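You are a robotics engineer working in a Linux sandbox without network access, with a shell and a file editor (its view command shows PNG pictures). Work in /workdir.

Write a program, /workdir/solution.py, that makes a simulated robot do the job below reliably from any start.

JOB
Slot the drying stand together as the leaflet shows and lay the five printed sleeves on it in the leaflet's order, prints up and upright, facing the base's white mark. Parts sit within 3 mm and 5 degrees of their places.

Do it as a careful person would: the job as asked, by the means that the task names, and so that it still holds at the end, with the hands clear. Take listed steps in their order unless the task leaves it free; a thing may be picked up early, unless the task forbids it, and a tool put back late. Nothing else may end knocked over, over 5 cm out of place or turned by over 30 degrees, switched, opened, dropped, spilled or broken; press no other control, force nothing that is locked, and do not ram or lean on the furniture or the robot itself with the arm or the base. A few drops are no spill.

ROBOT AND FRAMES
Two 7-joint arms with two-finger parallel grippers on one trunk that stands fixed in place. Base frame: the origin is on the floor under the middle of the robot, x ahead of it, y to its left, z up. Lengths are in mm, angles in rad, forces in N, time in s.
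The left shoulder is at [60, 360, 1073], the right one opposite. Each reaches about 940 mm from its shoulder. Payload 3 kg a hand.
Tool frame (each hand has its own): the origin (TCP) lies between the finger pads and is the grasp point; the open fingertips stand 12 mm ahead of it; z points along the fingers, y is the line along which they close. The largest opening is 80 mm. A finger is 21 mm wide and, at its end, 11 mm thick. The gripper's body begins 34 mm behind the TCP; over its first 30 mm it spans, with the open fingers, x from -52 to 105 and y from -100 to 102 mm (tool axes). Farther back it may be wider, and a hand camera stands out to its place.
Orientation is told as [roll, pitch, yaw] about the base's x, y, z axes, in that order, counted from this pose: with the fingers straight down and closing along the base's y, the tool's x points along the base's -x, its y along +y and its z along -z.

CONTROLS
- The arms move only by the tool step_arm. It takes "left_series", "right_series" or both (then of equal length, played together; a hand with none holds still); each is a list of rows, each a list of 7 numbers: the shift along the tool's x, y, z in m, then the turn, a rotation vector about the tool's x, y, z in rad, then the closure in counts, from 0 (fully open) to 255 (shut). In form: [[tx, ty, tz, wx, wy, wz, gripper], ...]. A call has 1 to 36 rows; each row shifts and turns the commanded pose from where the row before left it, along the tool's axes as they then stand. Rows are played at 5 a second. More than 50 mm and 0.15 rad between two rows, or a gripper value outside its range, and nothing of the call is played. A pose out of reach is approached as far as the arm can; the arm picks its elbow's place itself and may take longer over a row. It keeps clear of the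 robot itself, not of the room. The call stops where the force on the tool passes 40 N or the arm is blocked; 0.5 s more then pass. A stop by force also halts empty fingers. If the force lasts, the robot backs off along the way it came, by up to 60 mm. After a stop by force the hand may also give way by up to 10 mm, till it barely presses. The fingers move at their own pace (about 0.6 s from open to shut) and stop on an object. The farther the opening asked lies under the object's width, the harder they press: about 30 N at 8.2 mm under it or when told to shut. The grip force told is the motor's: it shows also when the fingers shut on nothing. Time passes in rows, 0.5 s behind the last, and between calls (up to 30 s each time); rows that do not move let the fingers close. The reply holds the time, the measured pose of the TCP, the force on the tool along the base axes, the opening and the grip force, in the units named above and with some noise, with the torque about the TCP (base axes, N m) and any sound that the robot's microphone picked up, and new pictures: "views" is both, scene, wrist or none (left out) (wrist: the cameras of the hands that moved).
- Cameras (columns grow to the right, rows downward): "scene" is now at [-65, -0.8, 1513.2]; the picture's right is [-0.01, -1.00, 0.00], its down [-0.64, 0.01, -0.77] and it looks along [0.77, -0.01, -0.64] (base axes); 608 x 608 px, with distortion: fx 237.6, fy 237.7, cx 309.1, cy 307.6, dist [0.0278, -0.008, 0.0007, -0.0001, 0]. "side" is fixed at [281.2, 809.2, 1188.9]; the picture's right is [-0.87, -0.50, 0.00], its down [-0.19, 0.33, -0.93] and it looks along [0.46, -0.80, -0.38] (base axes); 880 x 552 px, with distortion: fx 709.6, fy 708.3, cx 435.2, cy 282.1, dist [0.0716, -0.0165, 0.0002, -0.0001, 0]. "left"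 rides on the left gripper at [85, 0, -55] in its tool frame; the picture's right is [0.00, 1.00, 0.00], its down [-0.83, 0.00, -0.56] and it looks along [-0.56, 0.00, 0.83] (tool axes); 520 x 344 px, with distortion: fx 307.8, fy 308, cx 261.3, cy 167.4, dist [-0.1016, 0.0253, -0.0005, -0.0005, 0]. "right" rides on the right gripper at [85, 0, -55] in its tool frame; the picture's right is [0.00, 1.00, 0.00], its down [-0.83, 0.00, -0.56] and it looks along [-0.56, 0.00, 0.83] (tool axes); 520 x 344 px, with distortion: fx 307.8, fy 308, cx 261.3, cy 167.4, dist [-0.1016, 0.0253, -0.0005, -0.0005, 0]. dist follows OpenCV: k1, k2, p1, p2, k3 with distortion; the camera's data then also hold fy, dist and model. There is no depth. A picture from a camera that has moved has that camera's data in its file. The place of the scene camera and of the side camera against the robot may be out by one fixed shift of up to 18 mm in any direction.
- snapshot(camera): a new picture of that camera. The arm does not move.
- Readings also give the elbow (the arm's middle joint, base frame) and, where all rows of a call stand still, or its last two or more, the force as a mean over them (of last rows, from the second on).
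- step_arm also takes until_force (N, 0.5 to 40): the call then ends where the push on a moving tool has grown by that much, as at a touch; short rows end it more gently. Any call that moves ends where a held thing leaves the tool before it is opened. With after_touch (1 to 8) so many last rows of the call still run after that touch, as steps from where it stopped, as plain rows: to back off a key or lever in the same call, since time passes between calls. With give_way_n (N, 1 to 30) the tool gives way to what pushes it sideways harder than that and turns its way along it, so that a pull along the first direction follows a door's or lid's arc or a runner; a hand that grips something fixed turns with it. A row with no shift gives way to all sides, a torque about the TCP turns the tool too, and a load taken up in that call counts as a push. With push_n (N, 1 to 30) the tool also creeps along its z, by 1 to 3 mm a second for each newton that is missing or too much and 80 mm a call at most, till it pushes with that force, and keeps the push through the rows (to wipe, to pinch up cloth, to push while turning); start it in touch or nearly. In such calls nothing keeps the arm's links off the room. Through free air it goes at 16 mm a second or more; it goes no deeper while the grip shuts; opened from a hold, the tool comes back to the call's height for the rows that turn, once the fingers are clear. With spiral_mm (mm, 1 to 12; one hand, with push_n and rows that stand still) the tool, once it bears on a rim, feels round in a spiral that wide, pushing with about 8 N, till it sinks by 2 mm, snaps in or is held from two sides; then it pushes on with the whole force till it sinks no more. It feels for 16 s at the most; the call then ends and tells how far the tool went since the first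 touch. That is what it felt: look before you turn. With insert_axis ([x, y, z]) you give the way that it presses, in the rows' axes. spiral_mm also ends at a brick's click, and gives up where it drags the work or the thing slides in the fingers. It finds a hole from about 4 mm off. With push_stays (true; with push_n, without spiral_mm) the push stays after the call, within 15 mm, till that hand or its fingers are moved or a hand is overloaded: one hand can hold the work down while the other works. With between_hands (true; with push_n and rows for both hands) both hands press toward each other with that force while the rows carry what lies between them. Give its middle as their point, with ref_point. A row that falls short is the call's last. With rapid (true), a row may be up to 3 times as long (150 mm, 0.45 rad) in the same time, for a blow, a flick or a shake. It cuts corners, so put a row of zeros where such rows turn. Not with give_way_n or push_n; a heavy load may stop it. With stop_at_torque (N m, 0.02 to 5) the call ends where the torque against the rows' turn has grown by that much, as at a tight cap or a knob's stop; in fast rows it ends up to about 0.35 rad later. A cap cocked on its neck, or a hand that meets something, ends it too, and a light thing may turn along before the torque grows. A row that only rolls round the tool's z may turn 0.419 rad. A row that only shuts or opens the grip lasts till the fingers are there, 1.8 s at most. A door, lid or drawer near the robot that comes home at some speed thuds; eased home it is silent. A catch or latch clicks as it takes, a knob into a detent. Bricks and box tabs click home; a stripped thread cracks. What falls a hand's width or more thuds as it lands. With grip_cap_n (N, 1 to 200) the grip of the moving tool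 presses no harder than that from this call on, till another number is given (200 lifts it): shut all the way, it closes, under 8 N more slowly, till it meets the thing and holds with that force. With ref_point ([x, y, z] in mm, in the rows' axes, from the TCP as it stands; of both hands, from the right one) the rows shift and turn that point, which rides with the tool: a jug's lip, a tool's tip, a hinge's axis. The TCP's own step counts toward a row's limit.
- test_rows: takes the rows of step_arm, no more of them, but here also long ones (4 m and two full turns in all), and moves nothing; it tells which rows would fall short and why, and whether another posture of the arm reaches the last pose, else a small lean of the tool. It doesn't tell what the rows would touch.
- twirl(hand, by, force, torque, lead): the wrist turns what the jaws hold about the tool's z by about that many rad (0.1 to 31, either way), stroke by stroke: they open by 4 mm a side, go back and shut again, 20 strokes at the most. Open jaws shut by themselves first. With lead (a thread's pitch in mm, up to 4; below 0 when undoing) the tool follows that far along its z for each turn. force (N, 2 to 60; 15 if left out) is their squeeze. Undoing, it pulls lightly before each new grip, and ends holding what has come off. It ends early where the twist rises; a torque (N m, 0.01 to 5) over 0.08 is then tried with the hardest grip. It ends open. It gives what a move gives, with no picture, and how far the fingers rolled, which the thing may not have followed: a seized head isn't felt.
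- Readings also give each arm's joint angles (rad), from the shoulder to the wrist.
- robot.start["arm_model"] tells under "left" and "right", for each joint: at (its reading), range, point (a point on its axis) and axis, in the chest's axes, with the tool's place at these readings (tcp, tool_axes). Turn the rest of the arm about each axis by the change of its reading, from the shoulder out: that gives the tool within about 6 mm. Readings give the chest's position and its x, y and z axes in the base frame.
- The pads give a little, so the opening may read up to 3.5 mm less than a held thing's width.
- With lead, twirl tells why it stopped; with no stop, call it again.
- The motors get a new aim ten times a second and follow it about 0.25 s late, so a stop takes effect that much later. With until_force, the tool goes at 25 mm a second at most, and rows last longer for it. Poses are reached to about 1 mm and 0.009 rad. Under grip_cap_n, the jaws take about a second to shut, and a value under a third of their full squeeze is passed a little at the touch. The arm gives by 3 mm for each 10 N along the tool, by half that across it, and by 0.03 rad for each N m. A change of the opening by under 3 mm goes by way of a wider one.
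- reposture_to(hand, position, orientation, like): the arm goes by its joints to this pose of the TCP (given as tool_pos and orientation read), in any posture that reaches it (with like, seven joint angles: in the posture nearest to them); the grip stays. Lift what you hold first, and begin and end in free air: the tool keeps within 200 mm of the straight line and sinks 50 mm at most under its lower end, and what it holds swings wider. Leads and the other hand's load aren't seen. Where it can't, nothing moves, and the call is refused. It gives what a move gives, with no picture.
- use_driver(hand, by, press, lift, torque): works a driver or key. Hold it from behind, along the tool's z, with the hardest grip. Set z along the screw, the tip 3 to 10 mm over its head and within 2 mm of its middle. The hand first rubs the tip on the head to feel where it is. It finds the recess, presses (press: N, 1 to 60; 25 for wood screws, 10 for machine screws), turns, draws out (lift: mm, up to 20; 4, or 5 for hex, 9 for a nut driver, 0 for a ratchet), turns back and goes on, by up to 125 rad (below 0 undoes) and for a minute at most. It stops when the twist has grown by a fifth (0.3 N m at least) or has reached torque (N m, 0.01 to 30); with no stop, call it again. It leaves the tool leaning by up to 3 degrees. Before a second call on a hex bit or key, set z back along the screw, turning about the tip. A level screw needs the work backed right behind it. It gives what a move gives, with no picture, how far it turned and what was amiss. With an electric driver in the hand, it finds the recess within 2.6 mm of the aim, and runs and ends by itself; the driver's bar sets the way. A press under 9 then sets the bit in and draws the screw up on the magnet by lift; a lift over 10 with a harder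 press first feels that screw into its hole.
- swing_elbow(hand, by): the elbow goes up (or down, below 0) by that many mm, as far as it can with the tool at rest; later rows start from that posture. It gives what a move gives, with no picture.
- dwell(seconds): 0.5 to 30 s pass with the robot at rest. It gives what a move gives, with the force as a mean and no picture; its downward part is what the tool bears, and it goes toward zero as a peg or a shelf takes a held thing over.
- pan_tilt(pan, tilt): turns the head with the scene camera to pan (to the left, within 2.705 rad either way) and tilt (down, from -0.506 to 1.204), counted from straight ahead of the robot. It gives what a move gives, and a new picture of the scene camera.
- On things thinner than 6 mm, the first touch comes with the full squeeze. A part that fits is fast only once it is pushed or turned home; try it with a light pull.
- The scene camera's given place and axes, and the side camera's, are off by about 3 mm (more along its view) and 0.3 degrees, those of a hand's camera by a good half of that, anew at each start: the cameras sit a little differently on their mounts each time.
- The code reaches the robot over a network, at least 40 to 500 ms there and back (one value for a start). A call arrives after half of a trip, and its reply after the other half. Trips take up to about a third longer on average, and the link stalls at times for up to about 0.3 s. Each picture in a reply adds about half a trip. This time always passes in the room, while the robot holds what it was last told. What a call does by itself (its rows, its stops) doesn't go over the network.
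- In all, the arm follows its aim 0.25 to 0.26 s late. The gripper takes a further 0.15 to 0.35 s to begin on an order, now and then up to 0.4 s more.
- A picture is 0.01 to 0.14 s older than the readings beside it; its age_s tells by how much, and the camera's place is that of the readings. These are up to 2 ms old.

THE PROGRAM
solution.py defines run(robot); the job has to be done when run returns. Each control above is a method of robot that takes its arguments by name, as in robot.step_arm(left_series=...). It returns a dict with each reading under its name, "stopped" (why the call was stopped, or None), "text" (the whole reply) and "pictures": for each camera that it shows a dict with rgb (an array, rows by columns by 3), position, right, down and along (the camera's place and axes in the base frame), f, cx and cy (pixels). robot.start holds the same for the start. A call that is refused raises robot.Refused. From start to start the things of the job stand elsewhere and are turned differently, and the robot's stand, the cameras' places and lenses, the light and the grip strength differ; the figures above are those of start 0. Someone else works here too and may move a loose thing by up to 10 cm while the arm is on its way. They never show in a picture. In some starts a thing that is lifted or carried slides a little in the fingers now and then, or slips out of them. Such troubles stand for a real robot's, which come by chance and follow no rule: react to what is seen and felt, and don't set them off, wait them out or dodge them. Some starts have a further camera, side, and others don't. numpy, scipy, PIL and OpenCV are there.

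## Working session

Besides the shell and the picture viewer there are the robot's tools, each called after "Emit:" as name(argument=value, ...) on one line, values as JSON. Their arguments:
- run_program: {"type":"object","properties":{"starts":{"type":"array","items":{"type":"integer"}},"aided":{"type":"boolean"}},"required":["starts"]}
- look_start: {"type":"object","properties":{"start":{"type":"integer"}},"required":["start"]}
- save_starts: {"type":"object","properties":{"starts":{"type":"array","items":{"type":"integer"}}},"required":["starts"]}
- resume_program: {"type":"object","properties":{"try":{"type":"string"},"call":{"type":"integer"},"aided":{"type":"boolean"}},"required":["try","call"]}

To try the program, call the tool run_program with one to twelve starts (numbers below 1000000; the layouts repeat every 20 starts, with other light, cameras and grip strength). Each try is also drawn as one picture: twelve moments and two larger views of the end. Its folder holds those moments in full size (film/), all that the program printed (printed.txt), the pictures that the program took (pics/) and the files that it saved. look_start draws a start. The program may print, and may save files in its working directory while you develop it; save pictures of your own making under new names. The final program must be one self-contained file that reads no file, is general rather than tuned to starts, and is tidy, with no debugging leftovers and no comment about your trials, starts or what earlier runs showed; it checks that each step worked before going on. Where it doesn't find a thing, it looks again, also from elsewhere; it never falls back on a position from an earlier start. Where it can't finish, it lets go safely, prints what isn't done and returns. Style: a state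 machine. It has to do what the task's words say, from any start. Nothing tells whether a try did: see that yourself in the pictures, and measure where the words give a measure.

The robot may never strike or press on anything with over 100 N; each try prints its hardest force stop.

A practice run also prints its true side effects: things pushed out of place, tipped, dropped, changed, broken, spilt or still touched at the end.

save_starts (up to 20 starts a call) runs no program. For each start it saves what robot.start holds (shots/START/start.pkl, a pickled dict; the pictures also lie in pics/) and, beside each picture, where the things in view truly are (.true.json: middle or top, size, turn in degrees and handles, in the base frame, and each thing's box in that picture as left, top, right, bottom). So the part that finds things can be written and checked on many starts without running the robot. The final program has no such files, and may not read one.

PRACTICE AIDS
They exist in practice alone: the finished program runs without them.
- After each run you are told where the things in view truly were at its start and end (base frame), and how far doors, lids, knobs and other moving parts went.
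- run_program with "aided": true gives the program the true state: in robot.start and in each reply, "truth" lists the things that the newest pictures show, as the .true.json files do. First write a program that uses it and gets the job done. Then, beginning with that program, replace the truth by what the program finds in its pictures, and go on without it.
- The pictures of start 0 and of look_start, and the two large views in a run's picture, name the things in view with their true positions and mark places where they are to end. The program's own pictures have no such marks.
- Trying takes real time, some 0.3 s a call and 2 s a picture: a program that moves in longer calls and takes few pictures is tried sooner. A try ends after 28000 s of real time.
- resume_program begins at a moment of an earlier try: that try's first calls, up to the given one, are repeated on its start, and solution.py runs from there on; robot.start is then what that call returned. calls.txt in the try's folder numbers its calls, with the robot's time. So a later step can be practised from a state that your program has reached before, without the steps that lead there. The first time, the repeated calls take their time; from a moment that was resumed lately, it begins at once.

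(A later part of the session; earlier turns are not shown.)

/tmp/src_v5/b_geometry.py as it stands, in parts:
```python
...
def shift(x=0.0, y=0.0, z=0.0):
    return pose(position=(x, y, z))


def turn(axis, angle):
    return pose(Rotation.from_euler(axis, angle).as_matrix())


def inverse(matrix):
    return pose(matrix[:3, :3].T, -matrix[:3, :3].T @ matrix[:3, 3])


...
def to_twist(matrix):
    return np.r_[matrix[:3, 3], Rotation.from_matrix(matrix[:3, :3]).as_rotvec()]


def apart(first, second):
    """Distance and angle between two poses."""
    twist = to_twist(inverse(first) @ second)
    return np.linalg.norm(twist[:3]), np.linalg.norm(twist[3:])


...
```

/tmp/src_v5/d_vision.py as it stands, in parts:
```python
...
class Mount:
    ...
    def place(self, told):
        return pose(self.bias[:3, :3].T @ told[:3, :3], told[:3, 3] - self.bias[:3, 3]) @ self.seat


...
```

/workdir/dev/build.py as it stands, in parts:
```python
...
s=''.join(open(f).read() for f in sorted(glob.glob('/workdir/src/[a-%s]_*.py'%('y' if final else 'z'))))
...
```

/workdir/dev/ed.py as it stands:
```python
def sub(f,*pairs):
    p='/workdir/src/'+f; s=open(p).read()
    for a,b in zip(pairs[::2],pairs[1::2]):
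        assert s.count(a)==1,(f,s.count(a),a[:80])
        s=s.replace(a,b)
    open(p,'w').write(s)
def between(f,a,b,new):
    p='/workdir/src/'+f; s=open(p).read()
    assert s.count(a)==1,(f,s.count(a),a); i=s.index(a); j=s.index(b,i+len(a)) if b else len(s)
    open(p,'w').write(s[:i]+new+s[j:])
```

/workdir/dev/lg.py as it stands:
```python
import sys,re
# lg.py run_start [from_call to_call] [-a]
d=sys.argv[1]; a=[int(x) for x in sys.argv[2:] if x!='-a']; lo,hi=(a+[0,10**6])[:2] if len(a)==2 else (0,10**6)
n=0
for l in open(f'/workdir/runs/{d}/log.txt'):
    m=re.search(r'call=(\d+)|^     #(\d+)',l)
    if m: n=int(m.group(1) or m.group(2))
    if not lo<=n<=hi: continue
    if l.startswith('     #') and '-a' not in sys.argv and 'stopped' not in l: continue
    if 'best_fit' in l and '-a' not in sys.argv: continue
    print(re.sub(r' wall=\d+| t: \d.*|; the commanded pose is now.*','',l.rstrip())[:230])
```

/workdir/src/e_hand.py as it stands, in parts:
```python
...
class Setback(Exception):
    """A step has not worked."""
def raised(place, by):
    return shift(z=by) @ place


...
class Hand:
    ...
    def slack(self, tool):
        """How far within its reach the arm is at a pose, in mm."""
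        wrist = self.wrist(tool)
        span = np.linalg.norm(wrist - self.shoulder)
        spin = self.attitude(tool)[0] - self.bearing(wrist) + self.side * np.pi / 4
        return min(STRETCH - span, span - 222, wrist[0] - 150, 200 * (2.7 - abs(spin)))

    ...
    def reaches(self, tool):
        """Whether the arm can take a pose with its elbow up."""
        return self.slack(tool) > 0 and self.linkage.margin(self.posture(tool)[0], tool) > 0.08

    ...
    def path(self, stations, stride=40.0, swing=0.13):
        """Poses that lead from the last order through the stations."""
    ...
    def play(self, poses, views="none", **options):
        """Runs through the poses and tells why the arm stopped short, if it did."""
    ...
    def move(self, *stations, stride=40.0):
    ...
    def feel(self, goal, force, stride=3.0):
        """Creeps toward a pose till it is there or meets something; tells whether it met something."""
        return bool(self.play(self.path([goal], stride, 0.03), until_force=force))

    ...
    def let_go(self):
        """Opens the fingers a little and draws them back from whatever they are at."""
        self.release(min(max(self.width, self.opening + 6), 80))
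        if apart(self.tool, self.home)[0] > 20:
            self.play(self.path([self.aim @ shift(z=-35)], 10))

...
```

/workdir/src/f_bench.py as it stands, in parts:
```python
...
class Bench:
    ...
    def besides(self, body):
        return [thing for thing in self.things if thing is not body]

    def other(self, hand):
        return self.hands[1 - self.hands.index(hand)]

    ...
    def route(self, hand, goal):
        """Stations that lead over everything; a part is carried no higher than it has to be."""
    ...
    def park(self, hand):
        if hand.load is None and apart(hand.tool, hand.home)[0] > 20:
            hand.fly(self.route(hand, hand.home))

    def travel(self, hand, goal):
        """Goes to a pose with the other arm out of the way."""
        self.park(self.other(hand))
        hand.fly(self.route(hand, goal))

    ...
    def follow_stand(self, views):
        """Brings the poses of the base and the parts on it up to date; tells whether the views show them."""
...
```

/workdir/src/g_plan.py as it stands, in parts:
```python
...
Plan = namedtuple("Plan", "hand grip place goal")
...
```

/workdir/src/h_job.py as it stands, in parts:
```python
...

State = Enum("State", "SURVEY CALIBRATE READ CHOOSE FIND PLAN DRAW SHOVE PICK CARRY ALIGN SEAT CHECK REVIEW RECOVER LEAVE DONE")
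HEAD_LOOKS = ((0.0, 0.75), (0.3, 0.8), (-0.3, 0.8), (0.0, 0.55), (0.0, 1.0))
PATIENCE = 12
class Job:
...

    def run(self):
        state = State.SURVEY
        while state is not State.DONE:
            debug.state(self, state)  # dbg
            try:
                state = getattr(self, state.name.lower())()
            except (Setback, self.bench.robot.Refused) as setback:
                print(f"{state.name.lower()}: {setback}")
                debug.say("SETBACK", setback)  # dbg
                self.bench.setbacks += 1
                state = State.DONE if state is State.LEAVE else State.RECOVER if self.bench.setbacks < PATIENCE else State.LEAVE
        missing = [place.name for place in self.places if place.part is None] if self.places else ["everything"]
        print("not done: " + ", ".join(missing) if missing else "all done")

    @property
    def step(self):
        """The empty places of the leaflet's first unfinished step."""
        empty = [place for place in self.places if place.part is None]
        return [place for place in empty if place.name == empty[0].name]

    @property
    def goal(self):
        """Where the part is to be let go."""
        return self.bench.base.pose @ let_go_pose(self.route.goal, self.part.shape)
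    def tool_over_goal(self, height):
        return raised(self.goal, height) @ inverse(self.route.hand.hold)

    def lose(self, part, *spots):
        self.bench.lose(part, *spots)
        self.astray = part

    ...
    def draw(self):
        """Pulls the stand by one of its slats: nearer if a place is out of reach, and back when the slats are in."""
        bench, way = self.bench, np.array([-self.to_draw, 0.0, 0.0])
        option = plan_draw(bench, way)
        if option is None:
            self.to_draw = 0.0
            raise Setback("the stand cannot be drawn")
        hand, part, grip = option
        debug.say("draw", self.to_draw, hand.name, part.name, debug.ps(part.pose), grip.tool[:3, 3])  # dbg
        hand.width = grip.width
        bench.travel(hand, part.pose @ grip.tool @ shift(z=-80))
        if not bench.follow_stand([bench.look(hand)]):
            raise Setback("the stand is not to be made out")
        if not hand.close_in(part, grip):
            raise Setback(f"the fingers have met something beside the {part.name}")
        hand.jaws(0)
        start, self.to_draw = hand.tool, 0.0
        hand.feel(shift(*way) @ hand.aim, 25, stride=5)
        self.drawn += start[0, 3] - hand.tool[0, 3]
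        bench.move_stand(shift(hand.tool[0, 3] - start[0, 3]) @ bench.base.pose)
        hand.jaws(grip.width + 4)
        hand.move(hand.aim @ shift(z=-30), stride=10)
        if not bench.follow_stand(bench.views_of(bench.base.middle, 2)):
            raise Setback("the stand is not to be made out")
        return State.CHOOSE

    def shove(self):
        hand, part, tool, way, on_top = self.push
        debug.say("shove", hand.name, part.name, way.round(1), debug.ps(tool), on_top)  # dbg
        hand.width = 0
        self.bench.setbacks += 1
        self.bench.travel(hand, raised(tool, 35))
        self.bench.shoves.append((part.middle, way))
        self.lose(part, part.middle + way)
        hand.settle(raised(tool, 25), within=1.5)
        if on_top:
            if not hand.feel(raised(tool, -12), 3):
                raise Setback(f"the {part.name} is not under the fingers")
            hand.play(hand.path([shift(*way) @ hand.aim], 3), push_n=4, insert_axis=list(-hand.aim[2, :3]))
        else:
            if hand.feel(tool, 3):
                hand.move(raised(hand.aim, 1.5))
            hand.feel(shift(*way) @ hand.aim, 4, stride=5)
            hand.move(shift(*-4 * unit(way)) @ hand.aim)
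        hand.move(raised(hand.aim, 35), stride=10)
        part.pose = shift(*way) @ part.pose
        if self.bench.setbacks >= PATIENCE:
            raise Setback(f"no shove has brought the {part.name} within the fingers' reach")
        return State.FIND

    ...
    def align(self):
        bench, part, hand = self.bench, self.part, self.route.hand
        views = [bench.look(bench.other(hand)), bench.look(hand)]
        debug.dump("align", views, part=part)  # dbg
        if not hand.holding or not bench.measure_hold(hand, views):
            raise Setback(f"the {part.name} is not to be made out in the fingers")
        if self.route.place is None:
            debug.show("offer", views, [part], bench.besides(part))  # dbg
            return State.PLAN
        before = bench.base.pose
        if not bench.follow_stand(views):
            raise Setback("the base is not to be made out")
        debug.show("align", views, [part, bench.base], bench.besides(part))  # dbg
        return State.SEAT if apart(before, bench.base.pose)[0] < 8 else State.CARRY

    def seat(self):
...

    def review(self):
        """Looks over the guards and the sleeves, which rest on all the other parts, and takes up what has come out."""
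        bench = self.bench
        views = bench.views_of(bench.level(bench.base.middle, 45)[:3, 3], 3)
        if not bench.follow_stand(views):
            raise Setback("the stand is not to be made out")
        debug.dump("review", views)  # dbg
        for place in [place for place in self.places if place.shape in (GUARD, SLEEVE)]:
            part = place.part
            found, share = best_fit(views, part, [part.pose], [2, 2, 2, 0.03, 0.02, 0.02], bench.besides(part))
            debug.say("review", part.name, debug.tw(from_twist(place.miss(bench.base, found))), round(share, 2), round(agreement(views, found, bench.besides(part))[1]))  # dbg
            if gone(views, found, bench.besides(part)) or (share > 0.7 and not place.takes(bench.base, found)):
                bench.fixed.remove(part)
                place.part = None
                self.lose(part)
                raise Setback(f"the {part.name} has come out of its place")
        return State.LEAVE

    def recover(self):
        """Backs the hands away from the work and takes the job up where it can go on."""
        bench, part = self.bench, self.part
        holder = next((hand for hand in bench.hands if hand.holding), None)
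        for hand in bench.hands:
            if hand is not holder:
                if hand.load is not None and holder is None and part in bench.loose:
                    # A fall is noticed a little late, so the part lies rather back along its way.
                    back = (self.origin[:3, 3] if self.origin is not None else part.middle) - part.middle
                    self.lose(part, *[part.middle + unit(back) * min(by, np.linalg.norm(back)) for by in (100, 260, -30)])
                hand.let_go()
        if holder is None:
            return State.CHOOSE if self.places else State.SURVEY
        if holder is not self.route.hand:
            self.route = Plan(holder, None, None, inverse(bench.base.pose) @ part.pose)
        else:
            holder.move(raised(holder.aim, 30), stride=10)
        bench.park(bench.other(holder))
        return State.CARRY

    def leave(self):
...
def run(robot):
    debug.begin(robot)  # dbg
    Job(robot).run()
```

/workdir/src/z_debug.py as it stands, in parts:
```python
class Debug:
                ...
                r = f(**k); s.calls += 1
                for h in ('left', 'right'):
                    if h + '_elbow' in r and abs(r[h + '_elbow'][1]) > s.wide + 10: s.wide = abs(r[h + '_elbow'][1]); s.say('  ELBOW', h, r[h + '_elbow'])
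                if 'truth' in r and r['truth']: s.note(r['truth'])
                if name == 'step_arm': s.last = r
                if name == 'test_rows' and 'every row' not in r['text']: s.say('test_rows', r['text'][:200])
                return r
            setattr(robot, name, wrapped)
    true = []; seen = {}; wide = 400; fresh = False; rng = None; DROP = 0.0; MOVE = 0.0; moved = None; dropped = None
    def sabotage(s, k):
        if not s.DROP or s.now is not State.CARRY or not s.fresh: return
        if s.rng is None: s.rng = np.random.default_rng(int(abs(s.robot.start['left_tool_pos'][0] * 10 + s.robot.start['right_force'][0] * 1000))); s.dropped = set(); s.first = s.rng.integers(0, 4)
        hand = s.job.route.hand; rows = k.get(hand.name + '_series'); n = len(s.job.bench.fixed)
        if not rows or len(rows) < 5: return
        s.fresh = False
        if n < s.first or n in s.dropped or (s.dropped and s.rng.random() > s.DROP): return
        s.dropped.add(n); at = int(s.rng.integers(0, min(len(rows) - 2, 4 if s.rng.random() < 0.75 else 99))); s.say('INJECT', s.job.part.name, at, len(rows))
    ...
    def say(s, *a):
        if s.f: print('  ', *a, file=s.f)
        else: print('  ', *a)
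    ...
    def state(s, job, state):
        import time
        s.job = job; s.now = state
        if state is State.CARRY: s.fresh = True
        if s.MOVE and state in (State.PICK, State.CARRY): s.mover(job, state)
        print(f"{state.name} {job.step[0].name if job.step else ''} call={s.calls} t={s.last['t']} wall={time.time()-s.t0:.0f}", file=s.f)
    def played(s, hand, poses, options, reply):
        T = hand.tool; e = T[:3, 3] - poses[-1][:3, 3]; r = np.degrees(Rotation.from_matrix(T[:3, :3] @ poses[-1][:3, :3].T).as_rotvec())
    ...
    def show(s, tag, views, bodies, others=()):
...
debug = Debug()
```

```bash
cd /workdir && python3 - <<'EOF'
import sys; sys.path.insert(0,'dev')
from ed import *
sub('h_job.py',
'''State = Enum("State", "SURVEY CALIBRATE READ CHOOSE FIND PLAN DRAW SHOVE PICK CARRY ALIGN SEAT CHECK REVIEW RECOVER LEAVE DONE")
''','''State = Enum("State", "SURVEY CALIBRATE READ CHOOSE FIND PLAN DRAW SHOVE PICK CARRY ALIGN SEAT CHECK PUT_BACK REVIEW "
                      "RECOVER LEAVE DONE")
''',
'''        hand.feel(shift(*way) @ hand.aim, 25, stride=5)
''','''        for _ in range(4):
            if not hand.feel(shift(*way) @ start, 25, stride=5):
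                break
''',
'''        if self.route.place is None:
            debug.show("offer", views, [part], bench.besides(part))  # dbg
''','''        askew = apart(inverse(hand.hold), hand.grip.held)[1] > 0.16 or hand.slack(self.tool_over_goal(0)) < -5
        if askew and self.route.place and hand.reaches(self.origin):
            print(f"align: the {part.name} has turned in the fingers")
            bench.setbacks += 1
            return State.PUT_BACK
        if self.route.place is None:
            debug.show("offer", views, [part], bench.besides(part))  # dbg
'''.replace('hand.grip.held','self.route.grip.held').replace('''        askew = apart(inverse(hand.hold), self.route.grip.held)[1] > 0.16 or hand.slack(self.tool_over_goal(0)) < -5
        if askew and self.route.place and hand.reaches(self.origin):
            print(f"align: the {part.name} has turned in the fingers")
            bench.setbacks += 1
            return State.PUT_BACK
''',''),
'''        before = bench.base.pose
        if not bench.follow_stand(views):
''','''        askew = apart(inverse(hand.hold), self.route.grip.held)[1] > 0.16 or hand.slack(self.tool_over_goal(0)) < -5
        if askew and hand.reaches(self.origin):
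            self.count_setback(f"align: the {part.name} has turned in the fingers")
            return State.PUT_BACK
        before = bench.base.pose
        if not bench.follow_stand(views):
''',
'''    def review(self):
''','''    def put_back(self):
        """Sets a part that sits badly in the fingers down where it came from, so that it can be taken anew."""
        hand = next(hand for hand in self.bench.hands if hand.load is self.part)
        self.bench.travel(hand, raised(self.origin, 55))
        hand.feel(self.origin, 4, stride=5)
        hand.let_go()
        self.lose(self.part)
        return State.CHOOSE

    def review(self):
''',
'''        if holder is not self.route.hand:
            self.route = Plan(holder, None, None, inverse(bench.base.pose) @ part.pose)
        else:
            holder.move(raised(holder.aim, 30), stride=10)
        bench.park(bench.other(holder))
        return State.CARRY
''','''        if holder is not self.route.hand:
            self.route = Plan(holder, None, None, inverse(bench.base.pose) @ part.pose)
        else:
            holder.play(holder.path([raised(holder.aim, 30)], 10))
        bench.park(bench.other(holder))
        return State.PUT_BACK if bench.setbacks % 3 == 0 and holder.reaches(self.origin) else State.CARRY
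''',
'''        for hand in bench.hands:
            if hand.holding:
                with contextlib.suppress(Setback):
                    if hand.reaches(self.origin):
                        bench.travel(hand, raised(self.origin, 30))
                hand.feel(raised(hand.aim, bench.table - hand.aim[2, 3]), 4, stride=5)
            hand.let_go()
''','''        for hand in bench.hands:
            with contextlib.suppress(Setback):
                if hand.holding and hand.reaches(self.origin):
                    self.put_back()
            if hand.holding:
                hand.feel(raised(hand.aim, bench.table - hand.aim[2, 3]), 4, stride=5)
            hand.let_go()
''')
between('h_job.py','    def run(self):','    @property\n    def step','''    def run(self):
        state = State.SURVEY
        while state is not State.DONE:
            debug.state(self, state)  # dbg
            try:
                state = getattr(self, state.name.lower())()
            except (Setback, self.bench.robot.Refused) as setback:
                self.count_setback(f"{state.name.lower()}: {setback}")
                state = State.DONE if state is State.LEAVE else State.RECOVER
            if self.bench.setbacks >= PATIENCE and state in (State.RECOVER, State.PUT_BACK, State.SHOVE):
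                print("too many setbacks in a row")
                state = State.LEAVE
        missing = [place.name for place in self.places if place.part is None] if self.places else ["everything"]
        print("not done: " + ", ".join(missing) if missing else "all done")

    def count_setback(self, what):
        print(what)
        debug.say("SETBACK", what)  # dbg
        self.bench.setbacks += 1

''')
sub('h_job.py','''        self.bench.setbacks += 1
        self.bench.travel(hand, raised(tool, 35))
''','''        self.count_setback(f"shove: the {part.name} has to be moved")
        self.bench.travel(hand, raised(tool, 35))
''','''        if self.bench.setbacks >= PATIENCE:
            raise Setback(f"no shove has brought the {part.name} within the fingers' reach")
''','')
EOF
sed -n '/def align/,/def seat/p' src/h_job.py
```

```text
    def align(self):
        bench, part, hand = self.bench, self.part, self.route.hand
        views = [bench.look(bench.other(hand)), bench.look(hand)]
        debug.dump("align", views, part=part)  # dbg
        if not hand.holding or not bench.measure_hold(hand, views):
            raise Setback(f"the {part.name} is not to be made out in the fingers")
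        if self.route.place is None:
            debug.show("offer", views, [part], bench.besides(part))  # dbg
            return State.PLAN
        askew = apart(inverse(hand.hold), self.route.grip.held)[1] > 0.16 or hand.slack(self.tool_over_goal(0)) < -5
        if askew and hand.reaches(self.origin):
            self.count_setback(f"align: the {part.name} has turned in the fingers")
            return State.PUT_BACK
        before = bench.base.pose
        if not bench.follow_stand(views):
            raise Setback("the base is not to be made out")
        debug.show("align", views, [part, bench.base], bench.besides(part))  # dbg
        return State.SEAT if apart(before, bench.base.pose)[0] < 8 else State.CARRY

    def seat(self):
```

```bash
cd /workdir && python3 - <<'EOF'
import sys; sys.path.insert(0,'dev')
from ed import *
between('h_job.py','        askew = apart(','    def seat(self):','''        before = bench.base.pose
        if not bench.follow_stand(views):
            raise Setback("the base is not to be made out")
        debug.show("align", views, [part, bench.base], bench.besides(part))  # dbg
        pitch = to_twist(hand.hold @ self.route.grip.held)[4]
        if (abs(pitch) > 0.16 or hand.slack(self.tool_over_goal(0)) < -5) and hand.reaches(self.origin):
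            self.count_setback(f"align: the {part.name} cannot be seated with this grip")
            return State.PUT_BACK
        return State.SEAT if apart(before, bench.base.pose)[0] < 8 else State.CARRY

''')
sub('h_job.py','''        hand = next(hand for hand in self.bench.hands if hand.load is self.part)
''','''        hand = max(self.bench.hands, key=lambda hand: hand.holding)
''',
'''        for hand in bench.hands:
            with contextlib.suppress(Setback):
                if hand.holding and hand.reaches(self.origin):
''','''        for hand in sorted(bench.hands, key=lambda hand: hand.holding):
            with contextlib.suppress(Setback):
                if hand.holding and hand.reaches(self.origin):
''')
# dev: force a put-back now and then
sub('z_debug.py','''        if state is State.CARRY: s.fresh = True
''','''        if state is State.CARRY: s.fresh = True
        if s.BACK and state is State.ALIGN and job.route.place and len(job.bench.fixed) in s.BACK and len(job.bench.fixed) not in s.backed:
            s.backed.append(len(job.bench.fixed)); job.route = job.route._replace(grip=job.route.grip._replace(held=job.route.grip.held @ turn('y', 0.3))); s.say('FORCED BACK')
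''','true = []; seen = {};','BACK = (); backed = []; true = []; seen = {};')
EOF
sed -i 's/DROP = 0.0; MOVE = 0.0/DROP = 0.5; MOVE = 0.0/; s/BACK = ();/BACK = (1, 4, 6, 9);/' src/z_debug.py && python3 dev/build.py
```

```text
2048 lines
```

Emit:
run_program(starts=[40,50,52,58,43,55], aided=true)

```text
start 40: the program ran to its end; ended at 1927 s after 1016 calls; force stops 0; side effects: none; picture: runs/025_start40/film.png
truly, at the start (base frame, mm): stand base middle [730.0, -9.0, 753.0], turned -4.0 degrees; cross bearer middle [762.0, 274.0, 772.0], turned 0.0 degrees; cross bearer middle [762.0, 238.0, 772.0], turned 0.0 degrees; cross bearer middle [762.0, 202.0, 772.0], turned 0.0 degrees; toothed rail middle [762.0, 346.0, 776.0], turned 0.0 degrees; side guard middle [762.0, 418.0, 776.0], turned 0.0 degrees; toothed rail middle [762.0, 310.0, 776.0], turned 0.0 degrees; side guard middle [762.0, 382.0, 776.0], turned 0.0 degrees; orange printed sleeve middle [842.0, -330.0, 759.0], turned -93.0 degrees; green printed sleeve middle [639.0, -318.0, 759.0], turned -93.0 degrees; purple printed sleeve middle [910.0, -333.0, 759.0], turned -93.0 degrees; red printed sleeve middle [775.0, -326.0, 759.0], turned -93.0 degrees; blue printed sleeve middle [707.0, -322.0, 759.0], turned -93.0 degrees
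truly, at the end (base frame, mm): stand base middle [724.0, -8.0, 753.0], turned -3.0 degrees; cross bearer middle [725.0, -8.0, 779.0], turned -3.0 degrees; cross bearer middle [719.0, -108.0, 779.0], turned 177.0 degrees; cross bearer middle [729.0, 92.0, 779.0], turned -3.0 degrees; toothed rail middle [794.0, -12.0, 803.0], turned 87.0 degrees; side guard middle [857.0, -15.0, 803.0], turned -93.0 degrees; toothed rail middle [655.0, -5.0, 803.0], turned 87.0 degrees; side guard middle [592.0, -1.0, 803.0], turned 87.0 degrees; orange printed sleeve middle [720.0, -105.0, 821.0], turned -3.0 degrees; green printed sleeve middle [722.0, -55.0, 821.0], turned -3.0 degrees; purple printed sleeve middle [725.0, -5.0, 821.0], turned -3.0 degrees; red printed sleeve middle [728.0, 45.0, 821.0], turned -3.0 degrees; blue printed sleeve middle [731.0, 95.0, 821.0], turned -3.0 degrees
carry: the bearer has left the fingers
carry: the rail has left the fingers
align: the rail cannot be seated with this grip
carry: the guard has left the fingers
carry: the guard has left the fingers
align: the guard cannot be seated with this grip
carry: the guard has left the fingers
pick: the fingers have met something beside the guard
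carry: the guard has left the fingers
carry: the blue has left the fingers
shove: the orange has to be moved
shove: the orange has to be moved
shove: the purple has to be moved
align: the purple cannot be seated with this grip
carry: the purple has left the fingers
carry: the green has left the fingers
carry: the orange has left the fingers
all done

start 50: the program ran to its end; ended at 1528 s after 856 calls; force stops 0; side effects: none; picture: runs/025_start50/film.png
truly, at the start (base frame, mm): stand base middle [595.0, 147.0, 753.0], turned -92.0 degrees; cross bearer middle [603.0, 422.0, 772.0], turned -1.0 degrees; cross bearer middle [602.0, 386.0, 772.0], turned -1.0 degrees; cross bearer middle [602.0, 350.0, 772.0], turned -1.0 degrees; toothed rail middle [604.0, 494.0, 776.0], turned -1.0 degrees; side guard middle [605.0, 566.0, 776.0], turned -1.0 degrees; toothed rail middle [603.0, 458.0, 776.0], turned -1.0 degrees; side guard middle [605.0, 530.0, 776.0], turned -1.0 degrees; orange printed sleeve middle [702.0, -182.0, 759.0], turned -95.0 degrees; green printed sleeve middle [499.0, -162.0, 759.0], turned -95.0 degrees; purple printed sleeve middle [769.0, -188.0, 759.0], turned -95.0 degrees; red printed sleeve middle [634.0, -175.0, 759.0], turned -95.0 degrees; blue printed sleeve middle [566.0, -169.0, 759.0], turned -95.0 degrees; sleeve board middle [634.0, -175.0, 749.0], turned -95.0 degrees; slat board middle [603.0, 458.0, 749.0], turned -91.0 degrees
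truly, at the end (base frame, mm): stand base middle [595.0, 147.0, 753.0], turned -92.0 degrees; cross bearer middle [494.0, 150.0, 779.0], turned 88.0 degrees; cross bearer middle [594.0, 147.0, 779.0], turned 88.0 degrees; cross bearer middle [694.0, 145.0, 779.0], turned -92.0 degrees; toothed rail middle [592.0, 77.0, 803.0], turned -1.0 degrees; side guard middle [591.0, 14.0, 803.0], turned -1.0 degrees; toothed rail middle [596.0, 217.0, 803.0], turned -1.0 degrees; side guard middle [598.0, 280.0, 803.0], turned -1.0 degrees; orange printed sleeve middle [498.0, 150.0, 821.0], turned -92.0 degrees; green printed sleeve middle [548.0, 149.0, 821.0], turned -92.0 degrees; purple printed sleeve middle [598.0, 147.0, 821.0], turned -92.0 degrees; red printed sleeve middle [648.0, 145.0, 821.0], turned -92.0 degrees; blue printed sleeve middle [698.0, 146.0, 821.0], turned -92.0 degrees; slat board middle [603.0, 458.0, 749.0], turned -91.0 degrees
carry: the bearer has left the fingers
align: the bearer cannot be seated with this grip
pick: the bearer has left the fingers
carry: the bearer has left the fingers
carry: the bearer has left the fingers
carry: the rail has left the fingers
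align: the rail cannot be seated with this grip
carry: the rail has left the fingers
carry: the guard has left the fingers
carry: the guard has left the fingers
align: the guard cannot be seated with this grip
align: the purple cannot be seated with this grip
carry: the green has left the fingers
carry: the orange has left the fingers
all done

start 52: the program ran to its end; ended at 1688 s after 783 calls; force stops 0; side effects: none; picture: runs/025_start52/film.png
truly, at the start (base frame, mm): stand base middle [591.0, 154.0, 753.0], turned -90.0 degrees; cross bearer middle [577.0, 420.0, 772.0], turned -2.0 degrees; cross bearer middle [576.0, 384.0, 772.0], turned -2.0 degrees; cross bearer middle [575.0, 348.0, 772.0], turned -2.0 degrees; toothed rail middle [579.0, 492.0, 776.0], turned -2.0 degrees; side guard middle [581.0, 564.0, 776.0], turned -2.0 degrees; toothed rail middle [578.0, 456.0, 776.0], turned -2.0 degrees; side guard middle [580.0, 528.0, 776.0], turned -2.0 degrees; orange printed sleeve middle [629.0, -162.0, 759.0], turned -85.0 degrees; green printed sleeve middle [426.0, -181.0, 759.0], turned -85.0 degrees; purple printed sleeve middle [697.0, -155.0, 759.0], turned -85.0 degrees; red printed sleeve middle [562.0, -168.0, 759.0], turned -85.0 degrees; blue printed sleeve middle [494.0, -175.0, 759.0], turned -85.0 degrees; sleeve board middle [562.0, -168.0, 749.0], turned -85.0 degrees; slat board middle [578.0, 456.0, 749.0], turned -92.0 degrees
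truly, at the end (base frame, mm): stand base middle [589.0, 154.0, 753.0], turned -91.0 degrees; cross bearer middle [489.0, 155.0, 779.0], turned -91.0 degrees; cross bearer middle [589.0, 154.0, 779.0], turned -91.0 degrees; cross bearer middle [689.0, 153.0, 779.0], turned -91.0 degrees; toothed rail middle [588.0, 84.0, 803.0], turned -1.0 degrees; side guard middle [587.0, 20.0, 803.0], turned -1.0 degrees; toothed rail middle [590.0, 224.0, 803.0], turned -1.0 degrees; side guard middle [590.0, 286.0, 803.0], turned -1.0 degrees; orange printed sleeve middle [492.0, 154.0, 821.0], turned -91.0 degrees; green printed sleeve middle [542.0, 154.0, 821.0], turned -91.0 degrees; purple printed sleeve middle [592.0, 153.0, 821.0], turned -91.0 degrees; red printed sleeve middle [642.0, 152.0, 821.0], turned -91.0 degrees; blue printed sleeve middle [692.0, 152.0, 821.0], turned -91.0 degrees; slat board middle [577.0, 467.0, 749.0], turned -93.0 degrees
carry: the bearer has left the fingers
align: the bearer cannot be seated with this grip
carry: the rail has left the fingers
shove: the rail has to be moved
align: the rail cannot be seated with this grip
shove: the guard has to be moved
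shove: the guard has to be moved
align: the guard cannot be seated with this grip
carry: the guard has left the fingers
carry: the red has left the fingers
carry: the purple has left the fingers
align: the purple cannot be seated with this grip
carry: the green has left the fingers
all done

start 58: the program ran to its end; ended at 1547 s after 869 calls; force stops 0; side effects: none; picture: runs/025_start58/film.png
truly, at the start (base frame, mm): stand base middle [574.0, 60.0, 753.0], turned 88.0 degrees; cross bearer middle [612.0, 324.0, 772.0], turned 0.0 degrees; cross bearer middle [612.0, 288.0, 772.0], turned 0.0 degrees; cross bearer middle [612.0, 252.0, 772.0], turned 0.0 degrees; toothed rail middle [612.0, 396.0, 776.0], turned 0.0 degrees; side guard middle [612.0, 468.0, 776.0], turned 0.0 degrees; toothed rail middle [612.0, 360.0, 776.0], turned 0.0 degrees; side guard middle [612.0, 432.0, 776.0], turned 0.0 degrees; orange printed sleeve middle [691.0, -281.0, 759.0], turned -90.0 degrees; green printed sleeve middle [487.0, -282.0, 759.0], turned -90.0 degrees; purple printed sleeve middle [759.0, -280.0, 759.0], turned -90.0 degrees; red printed sleeve middle [623.0, -281.0, 759.0], turned -90.0 degrees; blue printed sleeve middle [555.0, -282.0, 759.0], turned -90.0 degrees; sleeve board middle [623.0, -281.0, 749.0], turned -90.0 degrees; slat board middle [612.0, 360.0, 749.0], turned -90.0 degrees
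truly, at the end (base frame, mm): stand base middle [571.0, 59.0, 753.0], turned 88.0 degrees; cross bearer middle [470.0, 63.0, 779.0], turned -92.0 degrees; cross bearer middle [570.0, 59.0, 779.0], turned 88.0 degrees; cross bearer middle [670.0, 56.0, 779.0], turned -92.0 degrees; toothed rail middle [568.0, -10.0, 803.0], turned 178.0 degrees; side guard middle [566.0, -73.0, 803.0], turned -2.0 degrees; toothed rail middle [572.0, 129.0, 803.0], turned 178.0 degrees; side guard middle [574.0, 192.0, 803.0], turned -2.0 degrees; orange printed sleeve middle [667.0, 57.0, 821.0], turned 88.0 degrees; green printed sleeve middle [617.0, 59.0, 821.0], turned 88.0 degrees; purple printed sleeve middle [567.0, 60.0, 821.0], turned 88.0 degrees; red printed sleeve middle [517.0, 61.0, 821.0], turned 88.0 degrees; blue printed sleeve middle [467.0, 62.0, 821.0], turned 88.0 degrees; slat board middle [612.0, 365.0, 749.0], turned -91.0 degrees
carry: the bearer has left the fingers
carry: the bearer has left the fingers
align: the bearer cannot be seated with this grip
carry: the rail has left the fingers
carry: the rail has left the fingers
carry: the rail has left the fingers
align: the rail cannot be seated with this grip
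pick: the rail has left the fingers
carry: the guard has left the fingers
pick: the guard is not where it was
shove: the guard has to be moved
align: the guard cannot be seated with this grip
align: the purple cannot be seated with this grip
all done

start 43: the program ran to its end; ended at 1481 s after 880 calls; force stops 0; side effects: none; picture: runs/025_start43/film.png
truly, at the start (base frame, mm): stand base middle [598.0, -50.0, 753.0], turned -91.0 degrees; cross bearer middle [621.0, 224.0, 772.0], turned 0.0 degrees; cross bearer middle [621.0, 188.0, 772.0], turned 0.0 degrees; cross bearer middle [620.0, 152.0, 772.0], turned 0.0 degrees; toothed rail middle [621.0, 296.0, 776.0], turned 0.0 degrees; side guard middle [621.0, 368.0, 776.0], turned 0.0 degrees; toothed rail middle [621.0, 260.0, 776.0], turned 0.0 degrees; side guard middle [621.0, 332.0, 776.0], turned 0.0 degrees; orange printed sleeve middle [682.0, -378.0, 759.0], turned -87.0 degrees; green printed sleeve middle [478.0, -390.0, 759.0], turned -87.0 degrees; purple printed sleeve middle [750.0, -374.0, 759.0], turned -87.0 degrees; red printed sleeve middle [614.0, -382.0, 759.0], turned -87.0 degrees; blue printed sleeve middle [546.0, -386.0, 759.0], turned -87.0 degrees; slat board middle [621.0, 260.0, 749.0], turned -90.0 degrees; sleeve board middle [614.0, -382.0, 749.0], turned -87.0 degrees
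truly, at the end (base frame, mm): stand base middle [598.0, -50.0, 753.0], turned -91.0 degrees; cross bearer middle [498.0, -49.0, 779.0], turned -91.0 degrees; cross bearer middle [598.0, -51.0, 779.0], turned 89.0 degrees; cross bearer middle [698.0, -52.0, 779.0], turned -91.0 degrees; toothed rail middle [597.0, -120.0, 803.0], turned -1.0 degrees; side guard middle [596.0, -184.0, 803.0], turned 179.0 degrees; toothed rail middle [600.0, 20.0, 803.0], turned -1.0 degrees; side guard middle [600.0, 82.0, 803.0], turned -1.0 degrees; orange printed sleeve middle [502.0, -50.0, 821.0], turned -91.0 degrees; green printed sleeve middle [552.0, -50.0, 821.0], turned -91.0 degrees; purple printed sleeve middle [602.0, -51.0, 821.0], turned -91.0 degrees; red printed sleeve middle [652.0, -53.0, 821.0], turned -91.0 degrees; blue printed sleeve middle [702.0, -52.0, 821.0], turned -91.0 degrees; sleeve board middle [614.0, -382.0, 749.0], turned -87.0 degrees
carry: the bearer has left the fingers
shove: the bearer has to be moved
shove: the bearer has to be moved
align: the bearer cannot be seated with this grip
align: the rail cannot be seated with this grip
carry: the rail has left the fingers
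align: the guard cannot be seated with this grip
carry: the blue has left the fingers
carry: the red has left the fingers
align: the purple cannot be seated with this grip
carry: the green has left the fingers
review: the blue has come out of its place
shove: the blue has to be moved
all done

start 55: the program ran to its end; ended at 1665 s after 958 calls; force stops 0; side effects: none; picture: runs/025_start55/film.png
truly, at the start (base frame, mm): stand base middle [480.0, 60.0, 753.0], turned -88.0 degrees; cross bearer middle [462.0, 324.0, 772.0], turned 0.0 degrees; cross bearer middle [462.0, 288.0, 772.0], turned 0.0 degrees; cross bearer middle [462.0, 252.0, 772.0], turned 0.0 degrees; toothed rail middle [462.0, 396.0, 776.0], turned 0.0 degrees; side guard middle [462.0, 468.0, 776.0], turned 0.0 degrees; toothed rail middle [462.0, 360.0, 776.0], turned 0.0 degrees; side guard middle [462.0, 432.0, 776.0], turned 0.0 degrees; orange printed sleeve middle [542.0, -258.0, 759.0], turned -90.0 degrees; green printed sleeve middle [338.0, -260.0, 759.0], turned -90.0 degrees; purple printed sleeve middle [610.0, -258.0, 759.0], turned -90.0 degrees; red printed sleeve middle [474.0, -259.0, 759.0], turned -90.0 degrees; blue printed sleeve middle [406.0, -260.0, 759.0], turned -90.0 degrees; sleeve board middle [474.0, -259.0, 749.0], turned -90.0 degrees; slat board middle [462.0, 360.0, 749.0], turned -90.0 degrees; leaflet middle [793.0, 67.0, 873.0], turned -84.0 degrees
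truly, at the end (base frame, mm): stand base middle [480.0, 60.0, 753.0], turned -88.0 degrees; cross bearer middle [380.0, 56.0, 779.0], turned -88.0 degrees; cross bearer middle [480.0, 60.0, 779.0], turned -88.0 degrees; cross bearer middle [580.0, 64.0, 779.0], turned -88.0 degrees; toothed rail middle [483.0, -10.0, 803.0], turned 2.0 degrees; side guard middle [476.0, 192.0, 803.0], turned 2.0 degrees; toothed rail middle [478.0, 130.0, 803.0], turned 2.0 degrees; side guard middle [485.0, -73.0, 803.0], turned 2.0 degrees; orange printed sleeve middle [384.0, 56.0, 821.0], turned -88.0 degrees; green printed sleeve middle [434.0, 57.0, 821.0], turned -88.0 degrees; purple printed sleeve middle [484.0, 58.0, 821.0], turned -88.0 degrees; red printed sleeve middle [534.0, 61.0, 821.0], turned -88.0 degrees; blue printed sleeve middle [584.0, 63.0, 821.0], turned -88.0 degrees; slat board middle [462.0, 360.0, 749.0], turned -90.0 degrees; sleeve board middle [474.0, -259.0, 749.0], turned -90.0 degrees
align: the bearer cannot be seated with this grip
carry: the bearer has left the fingers
shove: the bearer has to be moved
shove: the bearer has to be moved
pick: the fingers have met something beside the bearer
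shove: the bearer has to be moved
find: the right arm has not arrived: None
pick: the rail has left the fingers
carry: the rail has left the fingers
carry: the rail has left the fingers
align: the rail cannot be seated with this grip
carry: the rail has left the fingers
carry: the guard has left the fingers
align: the guard cannot be seated with this grip
carry: the purple has left the fingers
align: the purple cannot be seated with this grip
pick: the orange has left the fingers
carry: the orange has left the fingers
all done
```

```bash
cd /workdir; python3 dev/lg.py 025_start52 2>/dev/null | awk '/the rail has left/{p=1} p' | grep -v "^CHOOSE\|stand (\|gone \[\]\|truth\|swing\|^RECOVER\|over \[" | cut -c1-190 | head -60
```

```text
   SETBACK carry: the rail has left the fingers
FIND rail call=247 t=490.5
   sought rail (581.8,489.1,757.2|-1.7,44.4) 0.89 803
   refit guard [0.68 -1.84 -0.37|7.11 0.04 -0.01] 0.82
   refit guard [0.02 -0.14 -0.30|-0.03 0.07 -0.06] 0.85
PLAN rail call=260 t=511.1
SHOVE rail call=261 t=511.1
   shove left rail [-78.    2.2  -0. ] (743.2,503.9,784.3|88.3,180.0) False
   SETBACK shove: the rail has to be moved
     ELBOW left [329.2, 446.3, 1241.0]
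     NEW 266 toothed rail [509.0, 510.0, 776.0] -1.0 43
FIND rail call=268 t=537.5
   sought rail (510.2,491.1,756.6|-1.0,43.8) 0.83 1207
   refit guard [-0.64 3.69 0.73|3.43 0.07 -0.02] 0.88
   refit guard [-0.42 0.27 0.53|0.06 0.02 0.01] 0.85
PLAN rail call=281 t=561.4
   plan rail left  grip [-82.3   0.   45. ] [[-1.0, 0.0, -0.0], [0.0, 0.41, -0.91]] 24 slack [127, 220]
PICK rail call=282 t=561.4
   refit rail [-0.22 0.35 0.33|0.57 0.02 0.05] 0.87
     NEW 288 toothed rail [509.0, 507.0, 778.0] -3.0 32
     NEW 289 toothed rail [509.0, 516.0, 798.0] -2.0 20
     NEW 289 side guard [582.0, 571.0, 776.0] -3.0 0
     NEW 289 side guard [581.0, 539.0, 776.0] -3.0 10
     NEW 289 slat board [577.0, 464.0, 749.0] -93.0 0
CARRY rail call=289 t=585.0
     NEW 290 toothed rail [592.0, 87.0, 890.0] 0.0 2
     NEW 291 toothed rail [591.0, 84.0, 862.0] 0.0 2
   FORCED BACK
ALIGN rail call=293 t=595.5
   held rail moved [-0.56 0.28 1.27|0.03 1.91 0.03] 0.9 [[0.92, 255.23], [0.96, 61.0]]
   SETBACK align: the rail cannot be seated with this grip
PUT_BACK rail call=295 t=598.1
     NEW 297 toothed rail [511.0, 513.0, 825.0] -2.0 19
     NEW 298 toothed rail [510.0, 516.0, 786.0] -2.0 19
     #298 left n=11 to [426.3 524.  785.2] err [ 0.6 -0.3 15. ] [ 0.21  0.03 -0.07] F[-0.7, 0.3, 1.3] open 8.5 g33.0 {'until_force': 4} stopped in row 10 (left hand): the force on the tool c
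     NEW 299 toothed rail [507.0, 518.0, 783.0] 4.0 30
     NEW 300 toothed rail [510.0, 519.0, 776.0] -2.0 43
FIND rail call=300 t=614.5
   sought rail (510.9,500.0,756.4|-1.9,44.0) 0.88 1042
   refit guard [-0.42 -7.82 1.02|-0.15 -0.19 -0.95] 0.94
   refit guard [-0.69 -6.66 -0.06|0.65 -0.10 -0.84] 0.96
PLAN rail call=314 t=640.1
   plan rail left  grip [-82.3   0.   45. ] [[-0.99, 0.04, -0.11], [0.12, 0.34, -0.93]] 23 slack [125, 200]
PICK rail call=315 t=640.1
   refit rail [0.06 0.16 0.04|0.50 -0.03 0.05] 0.84
     NEW 323 toothed rail [510.0, 515.0, 779.0] -5.0 29
     NEW 324 toothed rail [510.0, 524.0, 798.0] -3.0 24
     NEW 324 side guard [583.0, 578.0, 776.0] -3.0 1
     NEW 324 side guard [581.0, 546.0, 776.0] -3.0 10
     NEW 324 slat board [577.0, 471.0, 749.0] -93.0 0
CARRY rail call=324 t=669.2
ALIGN rail call=329 t=681.7
   held rail moved [-0.02 0.23 1.97|0.08 1.85 0.21] 0.87 [[0.89, 260.67], [0.92, 59.0]]
SEAT rail call=331 t=684.2
     NEW 332 toothed rail [591.0, 84.0, 835.0] 0.0 0
     NEW 336 toothed rail [591.0, 85.0, 813.0] 0.0 0
     #336 left n=12 to [507.8  84.6 814.9] err [ 0.9  0.1 13. ] [ 0.08 -0.15 -0.04] F[-0.6, 0.1, -0.7] open 8.6 g33.1 {'until_force': 8} stopped in row 9 (left hand): the force on the tool c
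   before spiral [1.05 0.11 10.72|0.08 -0.15 -0.04]
     NEW 337 toothed rail [588.0, 84.0, 803.0] -1.0 0
     #337 left n=3 to [508.7  84.7 827.9] err [ -3.6  -0.3 -10.2] [ 0.28 -0.4  -0.81] F[-0.1, 0.7, 1.8] open 8.6 g33.0 {'push_n': 10, 'spiral_mm': 2.5, 'insert_axis': [0.1563558122752479, 4.
```

```bash
cd /workdir && grep -B9 "SETBACK find: the right" runs/025_start55/log.txt | cut -c1-220; python3 dev/lg.py 025_start43 2>/dev/null | grep "check blue\|review blue\|sought red\|sought blue\|refit blue" | cut -c1-120
```

```text
     #279 right n=11 to [231.  311.3 791.1] err [-0.8 -0.3  0.5] [-0.07  0.   -0.01] F[-0.3, 0.6, 0.8] open 0.2 g19.1    
     #280 right n=1 to [231.  311.3 781.1] err [-0.5  0.6 -0.6] [-0.07  0.   -0.01] F[0.0, 0.1, -0.1] open 0.2 g18.6    
     #281 right n=9 to [231.  311.3 756.1] err [ 1.1  0.6 -1.5] [-0.16  0.08  0.01] F[-0.2, -0.5, -0.7] open 0.2 g18.9 {'until_force': 3}   
     NEW 282 cross bearer [425.0, 317.0, 764.0] 1.0 90
     #282 right n=8 to [269.5 312.  755.5] err [-11.3  -0.7   0. ] [-0.09 -0.11 -0.07] F[0.5, 0.9, 0.2] open 0.2 g18.7 {'until_force': 4} stopped in row 7 (right hand): the force on the tool changed by as much as was ask
     #283 right n=1 to [254.2 311.3 755.5] err [-1.4  0.1 -0.4] [-0.08  0.08  0.01] F[-0.6, -0.3, 0.0] open 0.2 g18.9    
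     #284 right n=4 to [254.1 311.3 790.5] err [-0.2  0.   0. ] [ 0.08  0.08 -0.  ] F[-0.6, -0.7, -0.3] open 0.2 g19.3    
FIND bearer call=284 t=448.9 wall=389
     #285 right n=15 to [ 287.   -34.4 1003.5] err [ -33.4  345.6 -108.4] [ 5.28 -5.85 67.72] F[0.0, -0.6, -0.3] open 0.2 g19.1    
   SETBACK find: the right arm has not arrived: None
   refit blue [-0.15 0.04 -0.28|0.10 0.12 -0.03] 0.97
   sought blue (549.8,-368.6,758.0|-86.3,0.6) 0.97 1179
   truth sought blue printed sleeve [550.0, -369.0, 759.0] -86.0 0 mine [ 549.8 -368.6  759.5] (549.8,-368.6,758.0|-86.3
   refit blue [-0.44 -0.23 0.27|0.13 0.07 -0.04] 0.97
   check blue [-1.68 0.38 0.07|-0.25 0.06 -0.07] 0.96
   sought red (612.2,-380.1,758.7|-87.0,1.1) 0.94 1064
   truth sought red printed sleeve [612.0, -380.0, 759.0] -87.0 0 mine [ 612.2 -380.1  760.2] (612.2,-380.1,758.7|-87.0,
   review blue [-2.09 0.99 0.05|0.58 -0.24 -0.05] 0.98 809
   sought blue (703.0,-50.4,820.0|-91.0,29.8) 0.92 1265
   truth sought blue printed sleeve [702.0, -51.0, 821.0] -91.0 30 mine [702.2 -50.4 821.3] (703.0,-50.4,820.0|-91.0,29.
   sought blue (702.7,-52.2,820.4|-91.2,28.9) 0.93 1096
   truth sought blue printed sleeve [702.0, -52.0, 821.0] -91.0 30 mine [701.9 -52.2 821.7] (702.7,-52.2,820.4|-91.2,28.
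   review blue [-0.58 0.90 0.30|1.36 -0.31 -0.06] 0.98 747
```

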